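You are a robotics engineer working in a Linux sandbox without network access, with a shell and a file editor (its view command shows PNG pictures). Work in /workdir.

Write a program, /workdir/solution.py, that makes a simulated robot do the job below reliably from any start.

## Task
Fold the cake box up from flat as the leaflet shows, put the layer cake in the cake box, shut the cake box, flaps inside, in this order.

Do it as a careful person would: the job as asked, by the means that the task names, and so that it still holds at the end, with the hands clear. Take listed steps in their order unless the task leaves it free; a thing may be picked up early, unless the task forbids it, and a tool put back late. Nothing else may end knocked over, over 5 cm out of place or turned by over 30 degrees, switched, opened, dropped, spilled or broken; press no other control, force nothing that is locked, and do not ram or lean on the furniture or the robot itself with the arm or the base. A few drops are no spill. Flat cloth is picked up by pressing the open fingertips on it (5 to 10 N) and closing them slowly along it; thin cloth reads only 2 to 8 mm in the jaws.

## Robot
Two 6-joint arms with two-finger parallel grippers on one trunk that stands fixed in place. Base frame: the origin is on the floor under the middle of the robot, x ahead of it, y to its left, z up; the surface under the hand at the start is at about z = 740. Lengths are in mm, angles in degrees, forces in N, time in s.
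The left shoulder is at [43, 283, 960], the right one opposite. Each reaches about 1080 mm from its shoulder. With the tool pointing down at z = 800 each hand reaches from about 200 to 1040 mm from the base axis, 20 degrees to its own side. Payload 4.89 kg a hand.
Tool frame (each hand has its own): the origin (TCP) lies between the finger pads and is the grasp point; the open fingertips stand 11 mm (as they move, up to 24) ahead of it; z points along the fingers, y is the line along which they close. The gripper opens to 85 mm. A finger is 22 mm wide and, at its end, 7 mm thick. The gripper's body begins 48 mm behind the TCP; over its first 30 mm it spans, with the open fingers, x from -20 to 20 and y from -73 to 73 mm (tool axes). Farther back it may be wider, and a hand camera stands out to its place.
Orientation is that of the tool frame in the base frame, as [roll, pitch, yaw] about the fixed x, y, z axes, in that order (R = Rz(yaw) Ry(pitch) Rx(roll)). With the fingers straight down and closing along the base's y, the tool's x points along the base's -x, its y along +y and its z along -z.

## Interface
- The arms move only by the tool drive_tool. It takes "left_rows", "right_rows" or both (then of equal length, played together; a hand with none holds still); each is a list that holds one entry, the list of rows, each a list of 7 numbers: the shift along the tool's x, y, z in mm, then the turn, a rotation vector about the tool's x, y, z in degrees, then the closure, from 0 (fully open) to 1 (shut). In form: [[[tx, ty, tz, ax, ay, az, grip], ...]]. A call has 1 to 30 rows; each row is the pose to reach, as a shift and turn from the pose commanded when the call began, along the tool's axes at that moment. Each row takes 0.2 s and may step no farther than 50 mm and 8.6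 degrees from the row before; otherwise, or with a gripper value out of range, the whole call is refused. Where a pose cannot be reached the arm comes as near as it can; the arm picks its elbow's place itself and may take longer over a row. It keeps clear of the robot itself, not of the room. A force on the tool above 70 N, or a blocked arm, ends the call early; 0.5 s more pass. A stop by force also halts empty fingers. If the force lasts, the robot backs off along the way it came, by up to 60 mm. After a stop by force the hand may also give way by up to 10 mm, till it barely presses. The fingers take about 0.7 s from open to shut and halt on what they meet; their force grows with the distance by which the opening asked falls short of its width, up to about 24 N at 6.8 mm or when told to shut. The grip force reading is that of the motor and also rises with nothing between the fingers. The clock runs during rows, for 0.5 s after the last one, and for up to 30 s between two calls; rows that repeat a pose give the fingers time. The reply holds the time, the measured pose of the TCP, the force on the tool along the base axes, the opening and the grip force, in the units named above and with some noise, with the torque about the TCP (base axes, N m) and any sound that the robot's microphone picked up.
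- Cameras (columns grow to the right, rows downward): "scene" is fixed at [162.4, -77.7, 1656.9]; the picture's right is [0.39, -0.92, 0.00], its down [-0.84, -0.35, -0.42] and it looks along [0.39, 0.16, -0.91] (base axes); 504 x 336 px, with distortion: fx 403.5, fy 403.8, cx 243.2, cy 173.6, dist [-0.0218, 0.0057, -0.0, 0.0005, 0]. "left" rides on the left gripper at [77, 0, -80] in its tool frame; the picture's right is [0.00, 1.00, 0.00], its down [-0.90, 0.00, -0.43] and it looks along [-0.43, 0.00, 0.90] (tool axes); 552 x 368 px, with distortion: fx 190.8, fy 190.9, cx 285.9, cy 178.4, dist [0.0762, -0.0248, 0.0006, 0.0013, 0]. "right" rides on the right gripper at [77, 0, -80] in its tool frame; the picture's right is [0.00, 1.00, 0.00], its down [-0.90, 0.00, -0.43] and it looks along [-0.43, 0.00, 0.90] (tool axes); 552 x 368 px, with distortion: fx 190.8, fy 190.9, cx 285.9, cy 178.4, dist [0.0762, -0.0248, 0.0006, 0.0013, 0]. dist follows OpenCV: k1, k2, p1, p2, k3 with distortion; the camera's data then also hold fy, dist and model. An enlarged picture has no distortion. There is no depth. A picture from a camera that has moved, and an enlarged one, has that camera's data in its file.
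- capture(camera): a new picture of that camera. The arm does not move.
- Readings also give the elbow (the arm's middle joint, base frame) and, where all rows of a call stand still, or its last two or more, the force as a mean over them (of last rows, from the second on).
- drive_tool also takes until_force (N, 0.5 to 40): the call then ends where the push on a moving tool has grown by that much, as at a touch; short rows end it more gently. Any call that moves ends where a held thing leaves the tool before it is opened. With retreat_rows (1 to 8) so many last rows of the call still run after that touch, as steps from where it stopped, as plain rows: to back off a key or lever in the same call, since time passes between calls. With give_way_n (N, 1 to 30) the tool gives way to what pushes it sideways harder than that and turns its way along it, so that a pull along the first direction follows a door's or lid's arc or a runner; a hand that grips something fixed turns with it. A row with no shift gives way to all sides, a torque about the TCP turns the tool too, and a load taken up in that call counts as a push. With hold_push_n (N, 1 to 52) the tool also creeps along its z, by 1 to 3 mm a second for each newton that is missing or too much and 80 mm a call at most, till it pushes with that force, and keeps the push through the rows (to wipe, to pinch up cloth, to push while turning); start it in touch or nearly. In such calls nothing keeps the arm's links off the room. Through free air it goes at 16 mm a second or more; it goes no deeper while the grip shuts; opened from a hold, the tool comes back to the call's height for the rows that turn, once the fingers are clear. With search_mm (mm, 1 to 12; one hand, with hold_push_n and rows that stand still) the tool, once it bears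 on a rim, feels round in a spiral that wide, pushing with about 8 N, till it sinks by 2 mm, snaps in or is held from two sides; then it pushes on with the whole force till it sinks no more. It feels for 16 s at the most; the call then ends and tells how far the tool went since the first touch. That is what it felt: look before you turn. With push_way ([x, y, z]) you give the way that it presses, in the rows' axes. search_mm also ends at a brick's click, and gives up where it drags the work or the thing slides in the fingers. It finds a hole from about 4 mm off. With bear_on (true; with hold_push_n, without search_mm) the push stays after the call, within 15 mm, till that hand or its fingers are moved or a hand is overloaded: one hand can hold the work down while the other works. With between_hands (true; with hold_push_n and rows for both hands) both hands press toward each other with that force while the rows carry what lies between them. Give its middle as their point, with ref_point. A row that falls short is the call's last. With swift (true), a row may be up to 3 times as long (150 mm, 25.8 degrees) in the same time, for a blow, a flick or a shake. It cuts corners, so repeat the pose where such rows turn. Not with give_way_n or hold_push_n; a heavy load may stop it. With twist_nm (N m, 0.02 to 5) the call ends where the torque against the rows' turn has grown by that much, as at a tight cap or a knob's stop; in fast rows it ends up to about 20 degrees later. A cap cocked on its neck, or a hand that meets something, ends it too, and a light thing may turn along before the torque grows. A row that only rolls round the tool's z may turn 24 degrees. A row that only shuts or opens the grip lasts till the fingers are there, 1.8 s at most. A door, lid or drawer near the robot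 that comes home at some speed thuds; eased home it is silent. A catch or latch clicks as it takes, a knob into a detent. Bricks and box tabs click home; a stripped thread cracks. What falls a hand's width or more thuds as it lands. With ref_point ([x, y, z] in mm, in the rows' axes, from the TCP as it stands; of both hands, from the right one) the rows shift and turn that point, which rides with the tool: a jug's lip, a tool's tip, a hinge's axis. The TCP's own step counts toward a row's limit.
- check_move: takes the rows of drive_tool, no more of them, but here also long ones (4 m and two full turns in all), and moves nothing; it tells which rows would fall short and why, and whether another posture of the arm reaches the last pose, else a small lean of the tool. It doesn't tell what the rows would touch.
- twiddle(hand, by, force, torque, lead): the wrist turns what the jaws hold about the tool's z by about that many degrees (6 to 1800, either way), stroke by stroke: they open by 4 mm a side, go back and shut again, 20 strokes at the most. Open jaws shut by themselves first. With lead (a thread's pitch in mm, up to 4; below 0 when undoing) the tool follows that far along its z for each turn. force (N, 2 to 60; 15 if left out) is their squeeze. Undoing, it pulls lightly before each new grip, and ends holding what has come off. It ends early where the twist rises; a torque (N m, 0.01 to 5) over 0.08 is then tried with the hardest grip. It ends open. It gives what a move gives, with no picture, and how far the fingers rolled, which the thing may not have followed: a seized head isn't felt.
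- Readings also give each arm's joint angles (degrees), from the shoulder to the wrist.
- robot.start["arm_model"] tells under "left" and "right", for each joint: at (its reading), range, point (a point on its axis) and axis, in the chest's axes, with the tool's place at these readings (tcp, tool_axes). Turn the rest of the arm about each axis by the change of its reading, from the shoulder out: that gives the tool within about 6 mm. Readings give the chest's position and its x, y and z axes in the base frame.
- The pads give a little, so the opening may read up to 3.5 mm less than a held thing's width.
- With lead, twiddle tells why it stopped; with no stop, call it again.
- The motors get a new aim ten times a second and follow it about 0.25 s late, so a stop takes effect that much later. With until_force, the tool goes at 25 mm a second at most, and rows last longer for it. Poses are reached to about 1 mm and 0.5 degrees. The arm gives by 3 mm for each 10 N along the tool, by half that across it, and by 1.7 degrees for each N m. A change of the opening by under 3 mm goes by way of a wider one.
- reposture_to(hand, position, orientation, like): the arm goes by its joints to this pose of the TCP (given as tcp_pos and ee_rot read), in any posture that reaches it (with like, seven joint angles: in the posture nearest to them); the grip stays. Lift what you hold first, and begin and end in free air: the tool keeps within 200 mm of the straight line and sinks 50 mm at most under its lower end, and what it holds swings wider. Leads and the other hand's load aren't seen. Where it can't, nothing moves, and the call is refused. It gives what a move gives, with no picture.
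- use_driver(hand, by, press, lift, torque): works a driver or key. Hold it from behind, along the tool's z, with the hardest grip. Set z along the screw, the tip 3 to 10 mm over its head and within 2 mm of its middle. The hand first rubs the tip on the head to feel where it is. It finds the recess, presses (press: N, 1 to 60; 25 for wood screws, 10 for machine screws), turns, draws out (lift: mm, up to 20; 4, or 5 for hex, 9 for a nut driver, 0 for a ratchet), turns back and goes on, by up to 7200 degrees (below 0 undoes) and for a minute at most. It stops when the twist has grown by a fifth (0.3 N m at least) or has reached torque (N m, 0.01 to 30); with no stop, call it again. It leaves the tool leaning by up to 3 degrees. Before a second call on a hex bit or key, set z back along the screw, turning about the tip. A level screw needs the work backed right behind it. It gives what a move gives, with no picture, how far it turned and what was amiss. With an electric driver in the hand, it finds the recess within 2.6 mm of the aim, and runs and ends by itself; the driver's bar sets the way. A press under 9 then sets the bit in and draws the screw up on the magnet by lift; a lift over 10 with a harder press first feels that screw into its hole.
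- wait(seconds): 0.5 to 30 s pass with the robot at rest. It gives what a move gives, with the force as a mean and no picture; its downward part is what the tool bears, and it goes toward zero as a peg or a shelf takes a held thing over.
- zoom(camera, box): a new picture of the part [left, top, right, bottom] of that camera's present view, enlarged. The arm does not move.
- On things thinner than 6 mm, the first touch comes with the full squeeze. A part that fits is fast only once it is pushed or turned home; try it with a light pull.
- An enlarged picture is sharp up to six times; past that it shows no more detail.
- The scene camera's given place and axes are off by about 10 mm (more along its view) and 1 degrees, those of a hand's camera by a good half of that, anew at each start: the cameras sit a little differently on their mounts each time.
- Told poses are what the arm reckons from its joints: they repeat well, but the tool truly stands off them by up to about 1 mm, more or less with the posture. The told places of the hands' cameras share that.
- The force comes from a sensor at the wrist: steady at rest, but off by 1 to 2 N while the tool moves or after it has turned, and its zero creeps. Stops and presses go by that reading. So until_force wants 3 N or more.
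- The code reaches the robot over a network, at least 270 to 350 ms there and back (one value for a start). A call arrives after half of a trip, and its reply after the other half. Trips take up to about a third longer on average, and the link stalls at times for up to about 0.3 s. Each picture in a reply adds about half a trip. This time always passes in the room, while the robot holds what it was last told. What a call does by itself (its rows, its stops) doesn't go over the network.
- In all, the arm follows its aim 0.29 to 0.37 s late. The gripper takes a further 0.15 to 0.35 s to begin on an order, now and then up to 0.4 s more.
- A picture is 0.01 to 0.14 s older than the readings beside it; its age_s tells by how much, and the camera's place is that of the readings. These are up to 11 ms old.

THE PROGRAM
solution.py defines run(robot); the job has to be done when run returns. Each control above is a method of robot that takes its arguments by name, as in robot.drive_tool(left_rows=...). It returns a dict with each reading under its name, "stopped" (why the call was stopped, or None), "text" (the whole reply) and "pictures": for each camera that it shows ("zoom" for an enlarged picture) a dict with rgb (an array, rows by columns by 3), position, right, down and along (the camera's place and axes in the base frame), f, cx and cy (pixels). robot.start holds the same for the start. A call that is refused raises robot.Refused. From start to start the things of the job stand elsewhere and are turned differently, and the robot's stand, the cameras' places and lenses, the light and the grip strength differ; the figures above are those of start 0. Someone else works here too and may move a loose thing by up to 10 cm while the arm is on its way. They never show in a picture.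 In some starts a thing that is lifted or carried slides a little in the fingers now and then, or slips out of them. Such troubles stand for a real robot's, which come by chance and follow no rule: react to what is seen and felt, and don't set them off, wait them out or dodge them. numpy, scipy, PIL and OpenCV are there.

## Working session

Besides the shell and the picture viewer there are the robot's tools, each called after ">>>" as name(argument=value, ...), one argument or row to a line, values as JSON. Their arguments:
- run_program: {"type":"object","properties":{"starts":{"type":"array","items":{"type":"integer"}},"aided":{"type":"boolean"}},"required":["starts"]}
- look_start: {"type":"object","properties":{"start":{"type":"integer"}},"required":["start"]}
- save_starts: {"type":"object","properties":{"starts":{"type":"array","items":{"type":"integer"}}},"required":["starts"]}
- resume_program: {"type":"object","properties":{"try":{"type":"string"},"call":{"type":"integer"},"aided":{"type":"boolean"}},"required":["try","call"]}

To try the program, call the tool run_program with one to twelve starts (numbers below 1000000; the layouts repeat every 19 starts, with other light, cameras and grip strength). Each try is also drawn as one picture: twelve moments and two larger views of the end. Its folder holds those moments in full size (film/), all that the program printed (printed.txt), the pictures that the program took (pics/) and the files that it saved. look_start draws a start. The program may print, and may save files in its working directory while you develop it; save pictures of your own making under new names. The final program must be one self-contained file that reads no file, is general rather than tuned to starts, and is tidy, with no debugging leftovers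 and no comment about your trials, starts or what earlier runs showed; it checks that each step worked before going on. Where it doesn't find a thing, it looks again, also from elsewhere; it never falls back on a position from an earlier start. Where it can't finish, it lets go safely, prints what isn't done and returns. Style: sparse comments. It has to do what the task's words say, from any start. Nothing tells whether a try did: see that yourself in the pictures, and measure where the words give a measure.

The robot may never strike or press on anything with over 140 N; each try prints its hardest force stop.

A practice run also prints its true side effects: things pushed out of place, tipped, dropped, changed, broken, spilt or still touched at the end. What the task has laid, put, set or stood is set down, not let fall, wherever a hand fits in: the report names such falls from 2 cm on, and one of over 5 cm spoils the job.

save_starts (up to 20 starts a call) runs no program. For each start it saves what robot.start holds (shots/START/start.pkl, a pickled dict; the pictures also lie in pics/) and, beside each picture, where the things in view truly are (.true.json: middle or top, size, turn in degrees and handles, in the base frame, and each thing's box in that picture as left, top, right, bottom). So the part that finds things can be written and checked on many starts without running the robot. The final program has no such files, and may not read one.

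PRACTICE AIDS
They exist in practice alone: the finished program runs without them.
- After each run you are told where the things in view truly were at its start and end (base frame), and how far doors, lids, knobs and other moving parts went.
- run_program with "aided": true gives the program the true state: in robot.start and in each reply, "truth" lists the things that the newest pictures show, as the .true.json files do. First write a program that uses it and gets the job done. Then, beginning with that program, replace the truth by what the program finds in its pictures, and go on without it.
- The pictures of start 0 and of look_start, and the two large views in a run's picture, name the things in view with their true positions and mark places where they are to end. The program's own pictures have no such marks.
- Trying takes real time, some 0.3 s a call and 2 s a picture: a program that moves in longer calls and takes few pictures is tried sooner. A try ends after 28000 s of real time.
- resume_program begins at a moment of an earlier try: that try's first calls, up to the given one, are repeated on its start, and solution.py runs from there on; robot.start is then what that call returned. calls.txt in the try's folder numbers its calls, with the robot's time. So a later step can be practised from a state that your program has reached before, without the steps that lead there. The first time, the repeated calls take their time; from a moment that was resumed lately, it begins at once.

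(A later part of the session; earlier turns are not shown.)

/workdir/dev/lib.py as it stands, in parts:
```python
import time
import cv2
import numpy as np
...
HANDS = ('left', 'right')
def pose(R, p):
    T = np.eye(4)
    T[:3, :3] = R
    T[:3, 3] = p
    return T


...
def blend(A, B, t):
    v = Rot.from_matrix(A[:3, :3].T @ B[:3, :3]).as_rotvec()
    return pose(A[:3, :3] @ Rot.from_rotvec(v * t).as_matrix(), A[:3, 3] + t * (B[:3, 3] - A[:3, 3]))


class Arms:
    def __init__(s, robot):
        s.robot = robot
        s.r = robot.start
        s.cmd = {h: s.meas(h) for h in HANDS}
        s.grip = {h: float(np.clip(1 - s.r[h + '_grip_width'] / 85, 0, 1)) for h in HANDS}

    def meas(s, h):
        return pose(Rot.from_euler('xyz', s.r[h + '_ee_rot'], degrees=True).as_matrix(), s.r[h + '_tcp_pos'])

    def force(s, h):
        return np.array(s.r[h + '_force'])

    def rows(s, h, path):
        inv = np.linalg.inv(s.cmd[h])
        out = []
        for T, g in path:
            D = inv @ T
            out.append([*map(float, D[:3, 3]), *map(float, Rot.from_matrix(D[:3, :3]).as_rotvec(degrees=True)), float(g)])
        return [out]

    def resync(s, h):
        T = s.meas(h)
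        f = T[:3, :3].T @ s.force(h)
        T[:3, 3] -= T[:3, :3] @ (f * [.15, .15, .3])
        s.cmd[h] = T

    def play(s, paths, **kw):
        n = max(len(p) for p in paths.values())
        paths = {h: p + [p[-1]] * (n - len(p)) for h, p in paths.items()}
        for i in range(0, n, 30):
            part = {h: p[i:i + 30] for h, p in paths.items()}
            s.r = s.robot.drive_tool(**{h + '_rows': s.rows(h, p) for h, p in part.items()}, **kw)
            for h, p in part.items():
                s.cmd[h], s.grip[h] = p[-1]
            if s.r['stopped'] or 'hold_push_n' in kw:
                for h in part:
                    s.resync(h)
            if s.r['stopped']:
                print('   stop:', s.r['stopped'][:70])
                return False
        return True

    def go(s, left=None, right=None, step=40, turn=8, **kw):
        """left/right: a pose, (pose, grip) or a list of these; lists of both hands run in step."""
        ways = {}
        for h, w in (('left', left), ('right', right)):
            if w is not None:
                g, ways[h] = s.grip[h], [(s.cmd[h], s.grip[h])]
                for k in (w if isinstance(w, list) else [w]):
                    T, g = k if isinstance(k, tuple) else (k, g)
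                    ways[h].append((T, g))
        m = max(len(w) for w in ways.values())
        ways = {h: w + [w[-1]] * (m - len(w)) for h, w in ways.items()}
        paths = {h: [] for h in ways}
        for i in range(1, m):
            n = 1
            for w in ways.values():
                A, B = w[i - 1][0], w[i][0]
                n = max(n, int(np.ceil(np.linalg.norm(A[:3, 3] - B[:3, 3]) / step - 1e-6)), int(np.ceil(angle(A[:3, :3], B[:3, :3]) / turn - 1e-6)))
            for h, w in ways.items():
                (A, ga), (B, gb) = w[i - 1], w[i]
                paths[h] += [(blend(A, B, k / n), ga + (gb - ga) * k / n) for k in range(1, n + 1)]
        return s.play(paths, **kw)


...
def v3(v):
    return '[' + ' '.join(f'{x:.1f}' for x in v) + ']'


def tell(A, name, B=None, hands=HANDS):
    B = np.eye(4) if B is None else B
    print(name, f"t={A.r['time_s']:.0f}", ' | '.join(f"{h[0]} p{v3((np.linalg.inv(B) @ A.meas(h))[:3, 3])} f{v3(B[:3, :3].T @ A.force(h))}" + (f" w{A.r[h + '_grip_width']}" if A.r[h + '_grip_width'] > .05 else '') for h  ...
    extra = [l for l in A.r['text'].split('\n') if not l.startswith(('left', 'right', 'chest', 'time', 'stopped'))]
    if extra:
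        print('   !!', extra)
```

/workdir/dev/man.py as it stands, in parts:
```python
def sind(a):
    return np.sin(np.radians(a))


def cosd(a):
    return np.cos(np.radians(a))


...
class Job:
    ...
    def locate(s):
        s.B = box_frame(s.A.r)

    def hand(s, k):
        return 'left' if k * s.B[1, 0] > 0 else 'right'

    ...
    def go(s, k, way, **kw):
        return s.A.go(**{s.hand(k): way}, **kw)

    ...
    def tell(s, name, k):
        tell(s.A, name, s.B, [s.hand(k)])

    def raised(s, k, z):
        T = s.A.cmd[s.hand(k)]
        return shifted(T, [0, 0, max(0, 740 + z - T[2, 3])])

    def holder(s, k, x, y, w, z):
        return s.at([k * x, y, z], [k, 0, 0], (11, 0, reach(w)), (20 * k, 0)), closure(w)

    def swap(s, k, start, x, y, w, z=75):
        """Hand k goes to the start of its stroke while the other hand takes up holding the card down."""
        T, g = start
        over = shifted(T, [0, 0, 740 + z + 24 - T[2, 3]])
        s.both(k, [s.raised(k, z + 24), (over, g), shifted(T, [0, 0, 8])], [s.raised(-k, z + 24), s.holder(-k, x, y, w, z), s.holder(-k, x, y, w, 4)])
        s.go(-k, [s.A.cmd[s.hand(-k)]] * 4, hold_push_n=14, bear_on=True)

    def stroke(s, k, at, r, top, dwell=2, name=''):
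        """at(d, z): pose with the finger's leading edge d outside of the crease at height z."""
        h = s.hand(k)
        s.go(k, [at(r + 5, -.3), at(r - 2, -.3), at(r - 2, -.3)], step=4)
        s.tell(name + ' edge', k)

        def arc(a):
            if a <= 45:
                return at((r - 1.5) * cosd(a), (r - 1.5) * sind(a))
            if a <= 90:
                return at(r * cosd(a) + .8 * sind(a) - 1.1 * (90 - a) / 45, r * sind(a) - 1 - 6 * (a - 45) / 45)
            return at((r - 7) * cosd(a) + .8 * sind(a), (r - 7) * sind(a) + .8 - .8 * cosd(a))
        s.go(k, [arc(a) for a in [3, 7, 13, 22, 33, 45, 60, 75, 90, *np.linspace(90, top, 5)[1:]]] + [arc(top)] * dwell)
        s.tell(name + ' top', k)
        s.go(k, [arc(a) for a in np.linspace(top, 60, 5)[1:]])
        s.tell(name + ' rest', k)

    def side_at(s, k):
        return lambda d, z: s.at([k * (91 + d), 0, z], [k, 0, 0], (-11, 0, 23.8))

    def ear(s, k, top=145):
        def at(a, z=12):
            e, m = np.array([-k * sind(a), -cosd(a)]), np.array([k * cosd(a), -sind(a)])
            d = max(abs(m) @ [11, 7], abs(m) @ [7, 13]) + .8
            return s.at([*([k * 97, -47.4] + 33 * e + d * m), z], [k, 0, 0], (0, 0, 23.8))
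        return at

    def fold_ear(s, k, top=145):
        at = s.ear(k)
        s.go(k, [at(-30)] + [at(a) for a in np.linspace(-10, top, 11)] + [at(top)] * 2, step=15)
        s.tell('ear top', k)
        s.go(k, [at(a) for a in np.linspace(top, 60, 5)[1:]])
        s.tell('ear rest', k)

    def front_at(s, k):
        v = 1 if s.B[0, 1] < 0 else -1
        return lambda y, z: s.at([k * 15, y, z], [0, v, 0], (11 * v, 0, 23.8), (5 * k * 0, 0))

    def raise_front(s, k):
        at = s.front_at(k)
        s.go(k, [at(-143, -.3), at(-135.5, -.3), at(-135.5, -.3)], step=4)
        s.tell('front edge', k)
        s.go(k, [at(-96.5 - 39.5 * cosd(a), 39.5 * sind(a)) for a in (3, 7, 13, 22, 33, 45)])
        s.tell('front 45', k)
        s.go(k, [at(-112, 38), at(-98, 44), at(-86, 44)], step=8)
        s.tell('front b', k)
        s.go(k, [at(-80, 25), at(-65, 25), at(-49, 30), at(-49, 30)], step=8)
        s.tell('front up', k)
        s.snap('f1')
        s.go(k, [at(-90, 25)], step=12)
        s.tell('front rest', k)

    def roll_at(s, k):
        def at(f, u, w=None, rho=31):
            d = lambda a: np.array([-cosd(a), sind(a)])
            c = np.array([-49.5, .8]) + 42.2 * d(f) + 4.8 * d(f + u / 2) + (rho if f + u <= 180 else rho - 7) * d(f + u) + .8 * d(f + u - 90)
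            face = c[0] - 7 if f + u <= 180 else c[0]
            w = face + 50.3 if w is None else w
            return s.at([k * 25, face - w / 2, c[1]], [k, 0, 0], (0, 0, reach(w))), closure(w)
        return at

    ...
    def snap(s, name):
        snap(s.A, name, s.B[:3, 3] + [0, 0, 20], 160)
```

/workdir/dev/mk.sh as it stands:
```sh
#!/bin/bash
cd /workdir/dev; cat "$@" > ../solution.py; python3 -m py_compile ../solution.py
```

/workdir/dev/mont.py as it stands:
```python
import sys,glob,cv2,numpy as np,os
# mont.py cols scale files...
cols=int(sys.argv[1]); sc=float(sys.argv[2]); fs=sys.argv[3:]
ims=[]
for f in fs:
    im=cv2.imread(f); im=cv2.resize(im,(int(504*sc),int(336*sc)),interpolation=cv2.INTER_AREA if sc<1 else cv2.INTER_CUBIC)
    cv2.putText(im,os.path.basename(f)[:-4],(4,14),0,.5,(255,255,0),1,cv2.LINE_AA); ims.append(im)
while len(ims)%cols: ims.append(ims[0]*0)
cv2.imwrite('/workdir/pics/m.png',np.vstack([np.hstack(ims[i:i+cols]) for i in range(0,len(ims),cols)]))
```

>>> run_program(
  starts=[18,7],
  aided=true,
)

```text
start 18: the program ran to its end; ended at 95 s after 40 calls; force stops 0; side effects: cake box is still touched; cake box back is still touched; picture: runs/011_start18/film.png
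truly, at the start (base frame, mm): cake box middle [515.0, 159.0, 741.0], turned 94.0 degrees; layer cake middle [536.0, -103.0, 767.0], turned 105.0 degrees; cake box inside top [514.0, 159.0, 742.0], turned 94.0 degrees; cake board middle [536.0, -103.0, 746.0], turned 101.0 degrees; cake box left side middle [524.0, 47.0, 741.0], turned to -0.0 degrees (shut 90.0, open 0.0); cake box left front ear middle [598.0, 53.0, 741.0], turned to -0.0 degrees (shut 90.0, open 0.0); cake box right front ear middle [580.0, 276.0, 741.0], turned to -0.0 degrees (shut 90.0, open 0.0); cake box right side middle [506.0, 271.0, 741.0], turned to -0.0 degrees (shut 90.0, open 0.0); cake box left lid wing middle [383.0, 46.0, 741.0], turned to 0.0 degrees (shut 90.0, open 0.0); box leaflet middle [830.0, 229.0, 873.0], turned -84.0 degrees; cake box front wall middle [586.0, 164.0, 741.0], turned to -0.0 degrees (shut 90.0, open 0.0); cake box wall top middle [609.0, 166.0, 741.0], turned to -0.0 degrees (shut 90.0, open 0.0); cake box inner wall middle [632.0, 168.0, 741.0], turned to -0.0 degrees (shut 90.0, open 0.0); cake box back wall middle [445.0, 153.0, 741.0], turned to 0.0 degrees (shut 90.0, open 0.0); cake box right lid wing middle [367.0, 250.0, 741.0], turned to 0.0 degrees (shut 90.0, open 0.0); cake box lid middle [378.0, 148.0, 741.0], turned to 0.0 degrees (shut 90.0, open 0.0)
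truly, at the end (base frame, mm): cake box middle [515.0, 161.0, 741.0], turned 95.0 degrees; layer cake middle [536.0, -103.0, 767.0], turned 105.0 degrees; cake box inside top [514.0, 161.0, 742.0], turned 95.0 degrees; cake box back wall middle [445.0, 155.0, 741.0], turned to -0.0 degrees (shut 90.0, open 0.0); cake box left side middle [523.0, 66.0, 762.0], turned to 77.9 degrees (shut 90.0, open 0.0); cake box lid middle [378.0, 150.0, 741.0], turned to 0.1 degrees (shut 90.0, open 0.0); cake box right front ear middle [563.0, 238.0, 769.0], turned to 76.3 degrees (shut 90.0, open 0.0); cake box left lid wing middle [384.0, 47.0, 741.0], turned to 0.2 degrees (shut 90.0, open 0.0); cake box left front ear middle [572.0, 96.0, 767.0], turned to 80.8 degrees (shut 90.0, open 0.0); cake box inner wall middle [616.0, 169.0, 763.0], turned to 69.6 degrees (shut 90.0, open 0.0); cake box front wall middle [586.0, 167.0, 741.0], turned to 0.8 degrees (shut 90.0, open 0.0); cake box wall top middle [609.0, 169.0, 742.0], turned to 7.9 degrees (shut 90.0, open 0.0); cake box right side middle [508.0, 258.0, 761.0], turned to 71.6 degrees (shut 90.0, open 0.0); cake box lid flap middle [315.0, 145.0, 741.0], turned to -0.0 degrees (shut 90.0, open 0.0); cake box right lid wing middle [367.0, 252.0, 741.0], turned to 0.1 degrees (shut 90.0, open 0.0); cake board middle [536.0, -103.0, 746.0], turned 101.0 degrees
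truly, parts that move: cake box left side turns from 90 (shut) to 0 (open) degrees: -0 at the start, -0 to 141.9 on the way, 77.9 at the end; cake box left front ear turns from 90 (shut) to 0 (open) degrees: -0 at the start, -9.7 to 153.6 on the way, 80.8 at the end; cake box right front ear turns from 90 (shut) to 0 (open) degrees: -0 at the start, -4.9 to 146.2 on the way, 76.3 at the end; cake box right side turns from 90 (shut) to 0 (open) degrees: -0 at the start, -0 to 140.1 on the way, 71.6 at the end; cake box left lid wing turns from 90 (shut) to 0 (open) degrees: 0 at the start, 0 to 0.2 on the way, 0.2 at the end; cake box front wall turns from 90 (shut) to 0 (open) degrees: -0 at the start, -0.1 to 10.4 on the way, 0.8 at the end; cake box wall top turns from 90 (shut) to 0 (open) degrees: -0 at the start, -0 to 21.1 on the way, 7.9 at the end; cake box inner wall turns from 90 (shut) to 0 (open) degrees: -0 at the start, -0 to 126.8 on the way, 69.6 at the end
rest t=14 l p[122.8 0.4 57.3] f[-1.4 -4.4 -5.2] box 516,160,741 y94 t0 RS=73 RE=-1
side edge t=22 r p[-143.5 0.8 24.0] f[-7.2 -0.4 7.2] box 516,160,741 y94 t0 RS=73 RE=-1
side top t=32 r p[-76.8 1.5 45.5] f[-4.2 -1.8 0.3] box 516,160,741 y94 t0 LS=142 RS=73 LE=-10 RE=-1
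side rest t=34 r p[-123.5 1.2 54.5] f[-2.2 -1.7 -0.1] box 516,160,741 y94 t0 LS=83 RS=73 RE=-1
ear top t=40 r p[-67.5 -27.5 34.5] f[-1.5 -2.7 -0.2] box 516,159,741 y94 t0 LS=79 RS=73 LE=154 RE=-1
ear rest t=42 r p[-76.4 -76.4 34.5] f[-1.4 -1.7 -0.9] box 516,159,741 y94 t0 LS=78 RS=73 LE=81 RE=-1
ear top t=51 l p[65.1 -28.0 33.1] f[-1.5 -4.9 -5.0] box 516,160,741 y94 t0 LS=78 RS=73 LE=81 RE=146
ear rest t=53 l p[75.2 -77.0 32.8] f[-1.4 -3.9 -5.9] box 516,160,741 y94 t0 LS=78 RS=72 LE=81 RE=77
  > s1 box 516,160,741 y94 t0 LS=78 RS=72 LE=81 RE=76
front edge t=60 l p[14.1 -148.4 23.7] f[1.2 -7.8 3.9] box 516,160,741 y94 t0 LS=78 RS=72 LE=81 RE=76
front 45 t=62 l p[15.1 -137.8 51.5] f[2.5 -8.3 4.3] box 515,161,741 y95 t0 LS=78 RS=72 LE=81 RE=76 WT=20 IW=20
front b t=65 l p[14.2 -97.3 65.6] f[0.4 -1.7 0.6] box 515,161,741 y95 t0 LS=78 RS=72 LE=81 RE=76 FW=10 WT=21 IW=76
front up t=68 l p[14.2 -59.9 52.0] f[0.4 -0.4 0.9] box 515,161,741 y95 t0 LS=78 RS=72 LE=81 RE=76 FW=1 WT=14 IW=127
  > f1 box 515,161,741 y95 t0 LS=78 RS=72 LE=81 RE=76 FW=1 WT=14 IW=127
front rest t=70 l p[14.5 -101.0 46.5] f[1.1 0.1 1.7] box 515,161,741 y95 t0 LS=78 RS=72 LE=81 RE=76 WT=10 IW=99
roll 60 t=78 l p[24.6 -58.9 81.2] f[-1.6 -4.4 -5.6] w60.8 box 515,161,741 y95 t0 LS=78 RS=72 LE=81 RE=76 FW=1 WT=8 IW=70
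roll 115 t=81 l p[24.0 -53.7 53.6] f[-2.2 -4.4 -5.1] w60.8 box 515,161,741 y95 t0 LS=78 RS=72 LE=81 RE=76 FW=1 WT=8 IW=70
  > f2 box 515,161,741 y95 t0 LS=78 RS=72 LE=81 RE=76 FW=1 WT=8 IW=70
roll 120 t=84 l p[24.5 -36.4 55.6] f[-2.3 -5.1 -5.0] w26.4 box 515,161,741 y95 t0 LS=78 RS=72 LE=81 RE=76 FW=1 WT=8 IW=70
roll 160 t=86 l p[24.1 -43.1 43.6] f[-1.3 -4.1 -5.6] w14.4 box 515,161,741 y95 t0 LS=78 RS=72 LE=81 RE=76 FW=1 WT=8 IW=70
  > f3 box 515,161,741 y95 t0 LS=78 RS=72 LE=81 RE=76 FW=1 WT=8 IW=70
roll 180 t=89 l p[23.9 -46.1 41.4] f[-2.1 -3.6 -4.8] box 515,161,741 y95 t0 LS=78 RS=72 LE=81 RE=76 FW=1 WT=8 IW=70
open t=91 l p[24.1 -46.3 40.9] f[-1.9 -4.0 -5.4] w20.0 box 515,161,741 y95 t0 LS=78 RS=72 LE=81 RE=76 FW=1 WT=8 IW=70
clear t=92 l p[24.7 -46.9 117.8] f[-1.3 -4.4 -4.9] w20.0 box 515,161,741 y95 t0 LS=78 RS=72 LE=81 RE=76 FW=1 WT=8 IW=70
  > f4 box 515,161,741 y95 t0 LS=78 RS=72 LE=81 RE=76 FW=1 WT=8 IW=70

start 7: the program ran to its end; ended at 95 s after 40 calls; force stops 0; side effects: cake box is still touched; cake box back is still touched; picture: runs/011_start7/film.png
truly, at the start (base frame, mm): cake box middle [406.0, 194.0, 741.0], turned -108.0 degrees; layer cake middle [422.0, -131.0, 767.0], turned 176.0 degrees; cake box inside top [407.0, 193.0, 742.0], turned -108.0 degrees; cake box right lid wing middle [507.0, 52.0, 741.0], turned to 0.0 degrees (shut 90.0, open 0.0); cake board middle [422.0, -131.0, 746.0], turned 172.0 degrees; cake box lid flap middle [597.0, 131.0, 741.0], turned to 0.0 degrees (shut 90.0, open 0.0); box leaflet middle [730.0, 160.0, 873.0], turned -90.0 degrees; cake box lid middle [537.0, 151.0, 741.0], turned to 0.0 degrees (shut 90.0, open 0.0); cake box right side middle [371.0, 87.0, 741.0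], turned to -0.0 degrees (shut 90.0, open 0.0); cake box back wall middle [473.0, 172.0, 741.0], turned to 0.0 degrees (shut 90.0, open 0.0); cake box left side middle [441.0, 300.0, 741.0], turned to -0.0 degrees (shut 90.0, open 0.0); cake box left lid wing middle [572.0, 247.0, 741.0], turned to 0.0 degrees (shut 90.0, open 0.0); cake box left front ear middle [371.0, 323.0, 741.0], turned to -0.0 degrees (shut 90.0, open 0.0); cake box right front ear middle [301.0, 111.0, 741.0], turned to -0.0 degrees (shut 90.0, open 0.0); cake box front wall middle [339.0, 216.0, 741.0], turned to -0.0 degrees (shut 90.0, open 0.0); cake box wall top middle [317.0, 223.0, 741.0], turned to -0.0 degrees (shut 90.0, open 0.0)
truly, at the end (base frame, mm): cake box middle [406.0, 196.0, 741.0], turned -108.0 degrees; layer cake middle [422.0, -131.0, 767.0], turned 176.0 degrees; cake box inside top [407.0, 195.0, 742.0], turned -108.0 degrees; cake box back wall middle [473.0, 173.0, 741.0], turned to 0.0 degrees (shut 90.0, open 0.0); cake box right side middle [371.0, 89.0, 741.0], turned to 0.1 degrees (shut 90.0, open 0.0); cake box lid middle [537.0, 152.0, 741.0], turned to 0.1 degrees (shut 90.0, open 0.0); cake box right lid wing middle [507.0, 54.0, 741.0], turned to 0.2 degrees (shut 90.0, open 0.0); cake box front wall middle [339.0, 218.0, 741.0], turned to -0.0 degrees (shut 90.0, open 0.0); cake box left front ear middle [379.0, 282.0, 769.0], turned to 76.3 degrees (shut 90.0, open 0.0); cake box right front ear middle [300.0, 113.0, 741.0], turned to -0.0 degrees (shut 90.0, open 0.0); cake box lid flap middle [597.0, 132.0, 741.0], turned to -0.0 degrees (shut 90.0, open 0.0); cake box left side middle [437.0, 289.0, 761.0], turned to 71.1 degrees (shut 90.0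, open 0.0); cake box wall top middle [317.0, 226.0, 741.0], turned to -0.0 degrees (shut 90.0, open 0.0); cake box left lid wing middle [572.0, 249.0, 741.0], turned to 0.0 degrees (shut 90.0, open 0.0); cake box inner wall middle [295.0, 233.0, 741.0], turned to -0.0 degrees (shut 90.0, open 0.0); cake board middle [422.0, -131.0, 746.0], turned 172.0 degrees
truly, parts that move: cake box right lid wing turns from 90 (shut) to 0 (open) degrees: 0 at the start, 0 to 0.2 on the way, 0.2 at the end; cake box lid flap turns from 90 (shut) to 0 (open) degrees: 0 at the start, 0 to 0 on the way, -0 at the end; cake box lid turns from 90 (shut) to 0 (open) degrees: 0 at the start, -0.1 to 0.1 on the way, 0.1 at the end; cake box right side turns from 90 (shut) to 0 (open) degrees: -0 at the start, -0 to 0.1 on the way, 0.1 at the end; cake box back wall turns from 90 (shut) to 0 (open) degrees: 0 at the start, 0 to 0.1 on the way, 0 at the end; cake box left side turns from 90 (shut) to 0 (open) degrees: -0 at the start, -0 to 140.4 on the way, 71.1 at the end; cake box left lid wing turns from 90 (shut) to 0 (open) degrees: 0 at the start, 0 to 0 on the way, 0 at the end; cake box left front ear turns from 90 (shut) to 0 (open) degrees: -0 at the start, -5.2 to 146 on the way, 76.3 at the end
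  > s0 box 406,194,741 y-108 t0 
side edge t=10 l p[-144.2 0.6 24.0] f[-14.5 -1.1 -2.8] box 407,195,741 y-108 t0 
side top t=14 l p[-75.9 0.2 48.2] f[-7.4 0.1 -2.8] box 407,195,741 y-108 t0 LS=140 LE=-5
side rest t=16 l p[-122.8 -0.1 57.1] f[-5.4 -0.7 -4.5] box 407,195,741 y-108 t0 LS=73 LE=-1
side edge t=22 r p[143.3 0.1 24.0] f[4.0 -0.5 9.3] box 407,195,741 y-108 t0 LS=73 LE=-1
side top t=33 r p[76.6 -0.4 45.2] f[-1.6 -0.8 1.5] box 407,194,741 y-108 t0 LS=73 LE=-1
side rest t=35 r p[123.3 0.1 54.9] f[-1.8 -0.9 1.1] box 407,194,741 y-108 t0 LS=73 LE=-1
ear top t=40 r p[67.2 -28.8 34.3] f[-1.7 -1.1 0.5] box 407,194,741 y-108 t0 LS=73 LE=-1
ear rest t=42 r p[77.1 -77.7 33.9] f[-1.9 -0.7 0.6] box 407,194,741 y-108 t0 LS=73 LE=-1
ear top t=52 l p[-66.6 -29.2 33.7] f[-4.9 -1.4 -3.7] box 406,195,741 y-108 t0 LS=73 LE=146
ear rest t=54 l p[-76.3 -78.2 33.6] f[-5.2 -0.9 -4.1] box 406,195,741 y-108 t0 LS=71 LE=76
  > s1 box 406,195,741 y-108 t0 LS=71 LE=76
front edge t=60 l p[-15.9 -155.2 68.2] f[-1.1 -0.4 -0.8] box 406,195,741 y-108 t0 LS=71 LE=76
front 45 t=62 l p[-15.8 -144.3 96.4] f[-1.0 -0.1 -1.4] box 406,195,741 y-108 t0 LS=71 LE=76
front b t=65 l p[-15.5 -105.7 112.6] f[-0.8 -0.5 -1.0] box 406,196,741 y-108 t0 LS=71 LE=76
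front up t=68 l p[-15.7 -68.8 98.9] f[-0.6 0.0 -1.3] box 406,196,741 y-108 t0 LS=71 LE=76
  > f1 box 406,196,741 y-108 t0 LS=71 LE=76
front rest t=70 l p[-15.8 -109.7 93.7] f[-0.8 -0.4 -1.1] box 406,196,741 y-108 t0 LS=71 LE=76
roll 60 t=78 l p[-25.3 -68.7 128.2] f[-5.0 -1.2 -4.0] w59.7 box 406,196,741 y-108 t0 LS=71 LE=76
roll 115 t=81 l p[-25.7 -63.6 100.9] f[-5.1 -1.1 -4.0] w59.7 box 406,196,741 y-108 t0 LS=71 LE=76
  > f2 box 406,196,741 y-108 t0 LS=71 LE=76
roll 120 t=84 l p[-25.5 -45.8 102.4] f[-5.4 -1.4 -4.3] w26.4 box 406,196,741 y-108 t0 LS=71 LE=76
roll 160 t=86 l p[-25.6 -51.5 90.3] f[-5.1 -1.0 -4.2] w14.9 box 406,196,741 y-108 t0 LS=71 LE=76
  > f3 box 406,196,741 y-108 t0 LS=71 LE=76
roll 180 t=89 l p[-25.4 -55.8 87.8] f[-5.1 -1.2 -4.1] box 406,196,741 y-108 t0 LS=71 LE=76
open t=91 l p[-25.3 -55.8 88.0] f[-4.8 -1.4 -3.9] w20.1 box 406,196,741 y-108 t0 LS=71 LE=76
clear t=93 l p[-26.3 -56.5 164.6] f[-5.1 -0.7 -4.5] w20.1 box 406,196,741 y-108 t0 LS=71 LE=76
  > f4 box 406,196,741 y-108 t0 LS=71 LE=76
```

```bash
cd /workdir/dev; python3 - <<'E'
s=open('lib.py').read()
s=s.replace("""        s.cmd = {h: s.meas(h) for h in HANDS}
""","""        s.cmd = {h: s.meas(h) for h in HANDS}
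        s.known = {h: 2 for h in HANDS}
        s.zero = {h: s.raw(h) for h in HANDS}
""")
s=s.replace("""    def force(s, h):
        return np.array(s.r[h + '_force'])
""","""    def raw(s, h):
        return np.array(s.r[h + '_force'])

    def force(s, h):
        return s.raw(h) - s.zero[h]

    def free(s, h):
        \"\"\"The hand stands in free air: zero its force and refine the estimate of its commanded pose.\"\"\"
        s.zero[h] = s.raw(h)
        off = np.linalg.norm(s.meas(h)[:3, 3] - s.cmd[h][:3, 3])
        if off > 2:
            if s.known[h]:
                print('   short by', round(off, 1), h, [l for l in s.r['text'].split('\\n') if 'short' in l or 'reach' in l])
            s.known[h] = 0
        s.cmd[h] = blend(s.cmd[h], s.meas(h), 1 / (1 + s.known[h]))
        s.known[h] = min(s.known[h] + 1, 6)
""")
s=s.replace("""        s.cmd[h] = T

    def play""","""        s.cmd[h], s.known[h] = T, 0

    def play""")
s=s.replace("""if not l.startswith(('left', 'right', 'chest', 'time', 'stopped'))]""","""if not l.startswith(('left_', 'right_', 'left joints', 'right joints', 'chest', 'time', 'stopped'))]""")
open('lib.py','w').write(s)

s=open('man.py').read()
s=s.replace("""s.holder(-k, x, y, w, 4)])
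""","""s.holder(-k, x, y, w, 5)])
        for h in HANDS:
            s.A.free(h)
""")
a=s.index("    def stroke("); b=s.index("        def arc(a):")
s=s[:a]+'''    def catch(s, k, at, r):
        """Slide the fingertip along the table against the card's edge; returns where the edge is."""
        h = s.hand(k)
        out = at(1, 0)[:3, 3] - at(0, 0)[:3, 3]
        where = lambda: (s.A.meas(h)[:3, 3] - at(0, 0)[:3, 3]) @ np.column_stack([out, [0, 0, 1]])
        z = -.7
        for _ in range(5):
            s.go(k, [at(r + 5, z)] * 3)
            push = s.A.force(h)[2]
            if push > 1.2:
                break
            z -= 1
        z += (push - 1.5) * .3
        d = r - 2.2
        for _ in range(5):
            s.go(k, [at(d, z)] * 3, step=4)
            push = s.A.force(h) @ out
            if push > 6:
                break
            d -= 1.2
        print(f'   catch z {z:.1f} d {d:.1f} at {v3(where())} push {push:.1f} fz {s.A.force(h)[2]:.1f}')
        return where()[0], d, z

    def stroke(s, k, at, r, top, dwell=2, name=''):
        """at(d, z): pose with the finger's leading edge d outside of the crease at height z."""
        edge, d, z = s.catch(k, at, r)
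        at0, at = at, lambda dd, zz: at0(dd + d - (r - 1.5) * 1 if dd > r * .7 else dd, zz + z + .4)

'''+s[b:]
a=s.index("    def raise_front("); b=s.index("    def roll_at(")
s=s[:a]+'''    def raise_front(s, k):
        at0 = s.front_at(k)
        at = lambda d, z: at0(-49.5 - d, z)
        edge, d, z = s.catch(k, at, 88)
        def arc(a):
            R = np.interp(a, [0, 15, 45, 90], [d, d - 1, d - 2.5, d])
            return at(R * cosd(a), R * sind(a) + z + .4 - np.interp(a, [40, 90], [0, 14]))
        for part in ((2, 4, 8, 14, 20), (27, 34, 42), (50, 58, 66), (78, 90)):
            s.go(k, [arc(a) for a in part])
            s.tell(f'front {part[-1]}', k)
        return at

'''+s[b:]
open('man.py','w').write(s)
E
cat > e5.py <<'E'

def run(robot):
    J = Job(robot); A = J.A
    k = -1 if J.hand(-1) == 'left' else 1
    J.snap('s0')
    J.swap(k, (J.side_at(k)(47, 0), 1), 55, 0, 56)
    J.stroke(k, J.side_at(k), 42, 145, name='side')
    J.swap(-k, (J.side_at(-k)(47, 0), 1), 55, 0, 56)
    J.stroke(-k, J.side_at(-k), 42, 145, name='side')
    J.go(-k, [J.side_at(-k)(35, 30), J.ear(-k)(-30)])
    J.fold_ear(-k)
    J.swap(k, (J.ear(k)(-30), 1), 50, 55, 50)
    J.fold_ear(k)
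    J.locate()
    at = J.front_at(k)
    J.go(k, [J.raised(k, 100), at(-143, 70), at(-143, 8)])
    A.free(J.hand(k))
    at=J.raise_front(k)
    J.snap('f1')
    for d,z in ((-8,74),(-16,73),(-24,71),(-32,66),(-38,58),(-40,50)):
        J.go(k,[at(d,z)]*2); J.tell(f'over {d}',k)
    J.snap('f2')
    J.go(k,[at(-24,71),at(0,74),at(50,60)],step=12); J.tell('back',k)
    J.snap('f3')
E
./mk.sh lib.py man.py e5.py
```

```text
(no output)
```

>>> run_program(
  starts=[18],
  aided=true,
)

```text
start 18: the program ran to its end; ended at 81 s after 42 calls; force stops 1, the hardest at 70 N; side effects: cake box front is still touched; cake box inner is still touched; cake box leaflet is still touched; cake box left front ear is still touched; picture: runs/012_start18/film.png
truly, at the start (base frame, mm): cake box middle [515.0, 159.0, 741.0], turned 94.0 degrees; layer cake middle [536.0, -103.0, 767.0], turned 105.0 degrees; cake box inside top [514.0, 159.0, 742.0], turned 94.0 degrees; cake board middle [536.0, -103.0, 746.0], turned 101.0 degrees; cake box left side middle [524.0, 47.0, 741.0], turned to -0.0 degrees (shut 90.0, open 0.0); cake box left front ear middle [598.0, 53.0, 741.0], turned to -0.0 degrees (shut 90.0, open 0.0); cake box right front ear middle [580.0, 276.0, 741.0], turned to -0.0 degrees (shut 90.0, open 0.0); cake box right side middle [506.0, 271.0, 741.0], turned to -0.0 degrees (shut 90.0, open 0.0); cake box left lid wing middle [383.0, 46.0, 741.0], turned to 0.0 degrees (shut 90.0, open 0.0); box leaflet middle [830.0, 229.0, 873.0], turned -84.0 degrees; cake box front wall middle [586.0, 164.0, 741.0], turned to -0.0 degrees (shut 90.0, open 0.0); cake box wall top middle [609.0, 166.0, 741.0], turned to -0.0 degrees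 (shut 90.0, open 0.0); cake box inner wall middle [632.0, 168.0, 741.0], turned to -0.0 degrees (shut 90.0, open 0.0); cake box back wall middle [445.0, 153.0, 741.0], turned to 0.0 degrees (shut 90.0, open 0.0); cake box right lid wing middle [367.0, 250.0, 741.0], turned to 0.0 degrees (shut 90.0, open 0.0); cake box lid middle [378.0, 148.0, 741.0], turned to 0.0 degrees (shut 90.0, open 0.0)
truly, at the end (base frame, mm): cake box middle [500.0, 143.0, 741.0], turned 88.0 degrees; layer cake middle [536.0, -103.0, 767.0], turned 105.0 degrees; cake box inside top [499.0, 143.0, 742.0], turned 88.0 degrees; cake box left front ear middle [546.0, 74.0, 765.0], turned to 85.8 degrees (shut 90.0, open 0.0); cake box wall top middle [594.0, 139.0, 741.0], turned to 0.0 degrees (shut 90.0, open 0.0); cake box inner wall middle [617.0, 138.0, 741.0], turned to -0.0 degrees (shut 90.0, open 0.0); cake box front wall middle [570.0, 140.0, 741.0], turned to 0.0 degrees (shut 90.0, open 0.0); cake box left side middle [496.0, 49.0, 762.0], turned to 82.7 degrees (shut 90.0, open 0.0); box leaflet middle [837.0, 230.0, 873.0], turned -83.0 degrees; cake box right front ear middle [578.0, 247.0, 755.0], turned to -2.4 degrees (shut 90.0, open 0.0); cake box back wall middle [429.0, 146.0, 741.0], turned to -0.0 degrees (shut 90.0, open 0.0); cake box right side middle [504.0, 249.0, 756.0], turned to 44.3 degrees (shut 90.0, open 0.0); cake board middle [536.0, -103.0, 746.0], turned 101.0 degrees; cake box lid middle [362.0, 148.0, 741.0], turned to 0.0 degrees (shut 90.0, open 0.0); cake box left lid wing middle [355.0, 46.0, 741.0], turned to 0.0 degrees (shut 90.0, open 0.0); cake box right lid wing middle [364.0, 251.0, 741.0], turned to 0.0 degrees (shut 90.0, open 0.0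)
truly, parts that move: cake box left side turns from 90 (shut) to 0 (open) degrees: -0 at the start, -0 to 145.2 on the way, 82.7 at the end; cake box left front ear turns from 90 (shut) to 0 (open) degrees: -0 at the start, -15.2 to 150.6 on the way, 85.8 at the end; cake box right front ear turns from 90 (shut) to 0 (open) degrees: -0 at the start, -15.2 to -0 on the way, -2.4 at the end; cake box right side turns from 90 (shut) to 0 (open) degrees: -0 at the start, -0 to 145.3 on the way, 44.3 at the end; cake box left lid wing turns from 90 (shut) to 0 (open) degrees: 0 at the start, 0 to 0 on the way, 0 at the end; cake box front wall turns from 90 (shut) to 0 (open) degrees: -0 at the start, -0 to -0 on the way, 0 at the end; cake box wall top turns from 90 (shut) to 0 (open) degrees: -0 at the start, -0 to 0.1 on the way, 0 at the end; cake box inner wall turns from 90 (shut) to 0 (open) degrees: -0 at the start, -0 to -0 on the way, -0 at the end
t hand out of reach, approached as far as the arm can: row 1 (row 1: the arm would meet the other arm; short by 9.0 mm and 0.0 degrees)', 'stops so far: 1, the hardest at 70 N']
front 90 t=68 l p[17.4 -150.1 25.6] f[7.1 -2.5 3.6] box 501,144,741 y88 t0 LS=83 RS=44 LE=88 RE=-2
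   !! ['left hand out of reach, approached as far as the arm can: row 1 (row 1: the arm would meet the other arm; short by 16.0 mm and 0.0 degrees)', 'stops so far: 1, the hardest at 70 N']
  > f1 box 501,144,741 y88 t0 LS=83 RS=44 LE=88 RE=-2
over -8 t=70 l p[17.4 -150.1 25.6] f[7.3 -2.5 3.7] box 501,144,741 y88 t0 LS=83 RS=44 LE=88 RE=-2
   !! ['left hand out of reach, approached as far as the arm can: row 1 (row 1: the arm would meet the other arm; short by 11.0 mm and 0.0 degrees)', 'stops so far: 1, the hardest at 70 N']
over -16 t=72 l p[17.4 -150.1 25.6] f[7.0 -2.6 3.7] box 501,144,741 y88 t0 LS=83 RS=44 LE=88 RE=-2
   !! ['left hand out of reach, approached as far as the arm can: row 1 (row 1: the arm would meet the other arm; short by 8.0 mm and 0.0 degrees)', 'stops so far: 1, the hardest at 70 N']
over -24 t=73 l p[17.4 -150.1 25.6] f[6.9 -2.1 3.8] box 501,144,741 y88 t0 LS=83 RS=44 LE=88 RE=-2
   !! ['left hand out of reach, approached as far as the arm can: row 1 (row 1: the arm would meet the other arm; short by 8.0 mm and 0.0 degrees)', 'stops so far: 1, the hardest at 70 N']
over -32 t=74 l p[17.4 -150.1 25.6] f[7.1 -2.3 3.9] box 501,144,741 y88 t0 LS=83 RS=44 LE=88 RE=-2
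   !! ['left hand out of reach, approached as far as the arm can: row 1 (row 1: the arm would meet the other arm; short by 9.0 mm and 0.0 degrees)', 'stops so far: 1, the hardest at 70 N']
over -38 t=75 l p[17.4 -150.1 25.6] f[7.1 -2.3 3.8] box 501,144,741 y88 t0 LS=83 RS=44 LE=88 RE=-2
   !! ['left hand out of reach, approached as far as the arm can: row 1 (row 1: the arm would meet the other arm; short by 10.0 mm and 0.0 degrees)', 'stops so far: 1, the hardest at 70 N']
over -40 t=76 l p[17.2 -149.4 25.0] f[7.6 -3.0 4.0] box 501,144,741 y88 t0 LS=83 RS=44 LE=88 RE=-2
   !! ['left hand out of reach, approached as far as the arm can: row 1 (row 1: the arm would meet the other arm; short by 7.0 mm and 0.0 degrees)', 'stops so far: 1, the hardest at 70 N']
  > f2 box 501,144,741 y88 t0 LS=83 RS=44 LE=88 RE=-2
back t=80 l p[15.2 -238.0 34.8] f[-3.3 2.3 3.0] box 500,143,741 y88 t0 LS=83 RS=44 LE=86 RE=-2
   !! ['stops so far: 1, the hardest at 70 N']
  > f3 box 500,143,741 y88 t0 LS=83 RS=44 LE=86 RE=-2
```

```bash
cd /workdir; python3 dev/mont.py 3 1 $(ls -d runs/* | tail -1)/f?.png
```

```text
(no output)
```

View /workdir/pics/m.png

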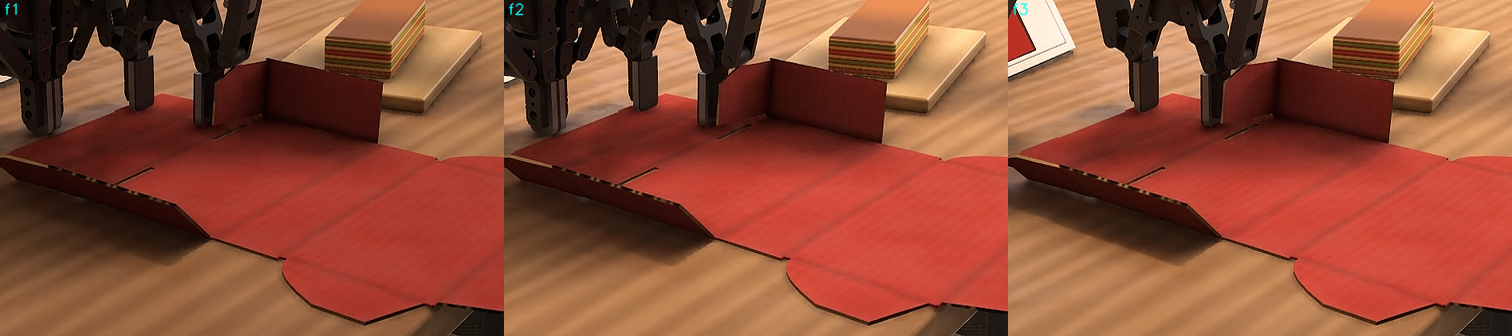

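```bash
cd /workdir; head -24 runs/012_start18/printed.txt | cut -c1-260
```

```text
  > s0 box 515,159,741 y94 t0 
   catch z -0.8 d 39.8 at [42.2 0.0] push 8.5 fz 2.4
side top t=14 l p[74.5 0.2 45.1] f[2.3 0.3 2.2] box 515,160,741 y94 t0 RS=145 RE=-15
side rest t=16 l p[122.7 -0.1 56.6] f[-0.3 -0.7 0.4] box 515,160,741 y94 t0 RS=76 RE=-3
   catch z -0.4 d 38.6 at [41.4 0.2] push 10.1 fz 4.1
side top t=29 r p[-73.9 1.0 45.6] f[-2.7 -0.2 1.1] box 516,159,741 y94 t0 LS=145 RS=76 LE=-15 RE=-3
side rest t=31 r p[-122.1 1.1 56.6] f[0.8 -0.1 -0.7] box 516,159,741 y94 t0 LS=75 RS=76 LE=-2 RE=-3
ear top t=36 r p[-66.5 -27.5 34.9] f[1.1 -0.2 0.3] box 516,159,741 y94 t0 LS=74 RS=76 LE=151 RE=-3
ear rest t=38 r p[-75.8 -76.3 34.8] f[0.5 0.2 -0.9] box 516,159,741 y94 t0 LS=72 RS=76 LE=79 RE=-3
   stop: stopped in row 3 (left hand): the held thing left the tool; the comman
ear top t=47 l p[66.0 -26.5 37.2] f[-0.5 0.8 2.1] box 503,147,741 y89 t0 LS=89 RS=44 LE=85 RE=-2
ear rest t=49 l p[75.7 -75.5 37.8] f[-0.1 1.3 1.7] box 503,147,741 y89 t0 LS=89 RS=44 LE=85 RE=-2
   stop: stopped in row 15 (left hand): the force on the tool passed its limit 
   catch z 0.4 d 79.8 at [89.6 1.8] push 3.1 fz 4.1
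front 20 t=64 l p[17.4 -150.1 25.6] f[7.1 -3.0 4.0] box 501,144,741 y88 t0 LS=83 RS=44 LE=88 RE=-2
   !! ['left hand out of reach, approached as far as the arm can: row 1 (row 1: the arm would meet the other arm; short by 3.0 mm and 0.0 degrees)', 'stops so far: 1, the hardest at 70 N']
front 42 t=66 l p[17.4 -150.1 25.6] f[7.4 -2.9 3.7] box 501,144,741 y88 t0 LS=83 RS=44 LE=88 RE=-2
   !! ['left hand out of reach, approached as far as the arm can: row 1 (row 1: the arm would meet the other arm; short by 10.0 mm and 0.0 degrees)', 'stops so far: 1, the hardest at 70 N']
front 66 t=67 l p[17.4 -150.1 25.6] f[7.0 -2.7 3.7] box 501,144,741 y88 t0 LS=83 RS=44 LE=88 RE=-2
   !! ['left hand out of reach, approached as far as the arm can: row 1 (row 1: the arm would meet the other arm; short by 9.0 mm and 0.0 degrees)', 'stops so far: 1, the hardest at 70 N']
front 90 t=68 l p[17.4 -150.1 25.6] f[7.1 -2.5 3.6] box 501,144,741 y88 t0 LS=83 RS=44 LE=88 RE=-2
   !! ['left hand out of reach, approached as far as the arm can: row 1 (row 1: the arm would meet the other arm; short by 16.0 mm and 0.0 degrees)', 'stops so far: 1, the hardest at 70 N']
  > f1 box 501,144,741 y88 t0 LS=83 RS=44 LE=88 RE=-2
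over -8 t=70 l p[17.4 -150.1 25.6] f[7.3 -2.5 3.7] box 501,144,741 y88 t0 LS=83 RS=44 LE=88 RE=-2
```

```bash
cd /workdir/dev; python3 - <<'E'
s=open('lib.py').read()
a=s.index("    def play("); b=s.index("    def go(")
s=s[:a]+'''    def play(s, paths, **kw):
        """Plays the rows; returns how many were done before a stop, or None if there was none."""
        n = len(next(iter(paths.values())))
        for i in range(0, n, 30):
            part = {h: p[i:i + 30] for h, p in paths.items()}
            s.r = s.robot.drive_tool(**{h + '_rows': s.rows(h, p) for h, p in part.items()}, **kw)
            why = s.r['stopped']
            row = re.search(r'row (\\d+)', why or '')
            done = int(row.group(1)) if row else 30
            for h, p in part.items():
                s.cmd[h], s.grip[h] = p[:done][-1]
                if why or 'hold_push_n' in kw or 'out of reach' in s.r['text']:
                    s.resync(h)
            if why:
                print('   stop:', why)
                if 'held thing' not in why and 'until_force' not in kw:
                    raise RuntimeError(why)
                return i + done
            if 'out of reach' in s.r['text']:
                raise RuntimeError([l for l in s.r['text'].split('\\n') if 'out of reach' in l])

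'''+s[b:]
s=s.replace("""        return s.play(paths, **kw)
""","""        done = s.play(paths, **kw)
        if done is not None and 'held thing' in s.r['stopped']:
            return s.go(**{h: p[done - 1:] for h, p in paths.items()}, step=step, turn=turn, **kw)
        return done is None
""").replace("import time\n","import re\nimport time\n")
open('lib.py','w').write(s)
E
sed -i 's/J.go(k,\[at(-24,71),at(0,74),at(50,60)\]/J.go(k,[at(-24,71),at(0,74),at(45,74)]/' e5.py
./mk.sh lib.py man.py e5.py
```

```text
(no output)
```

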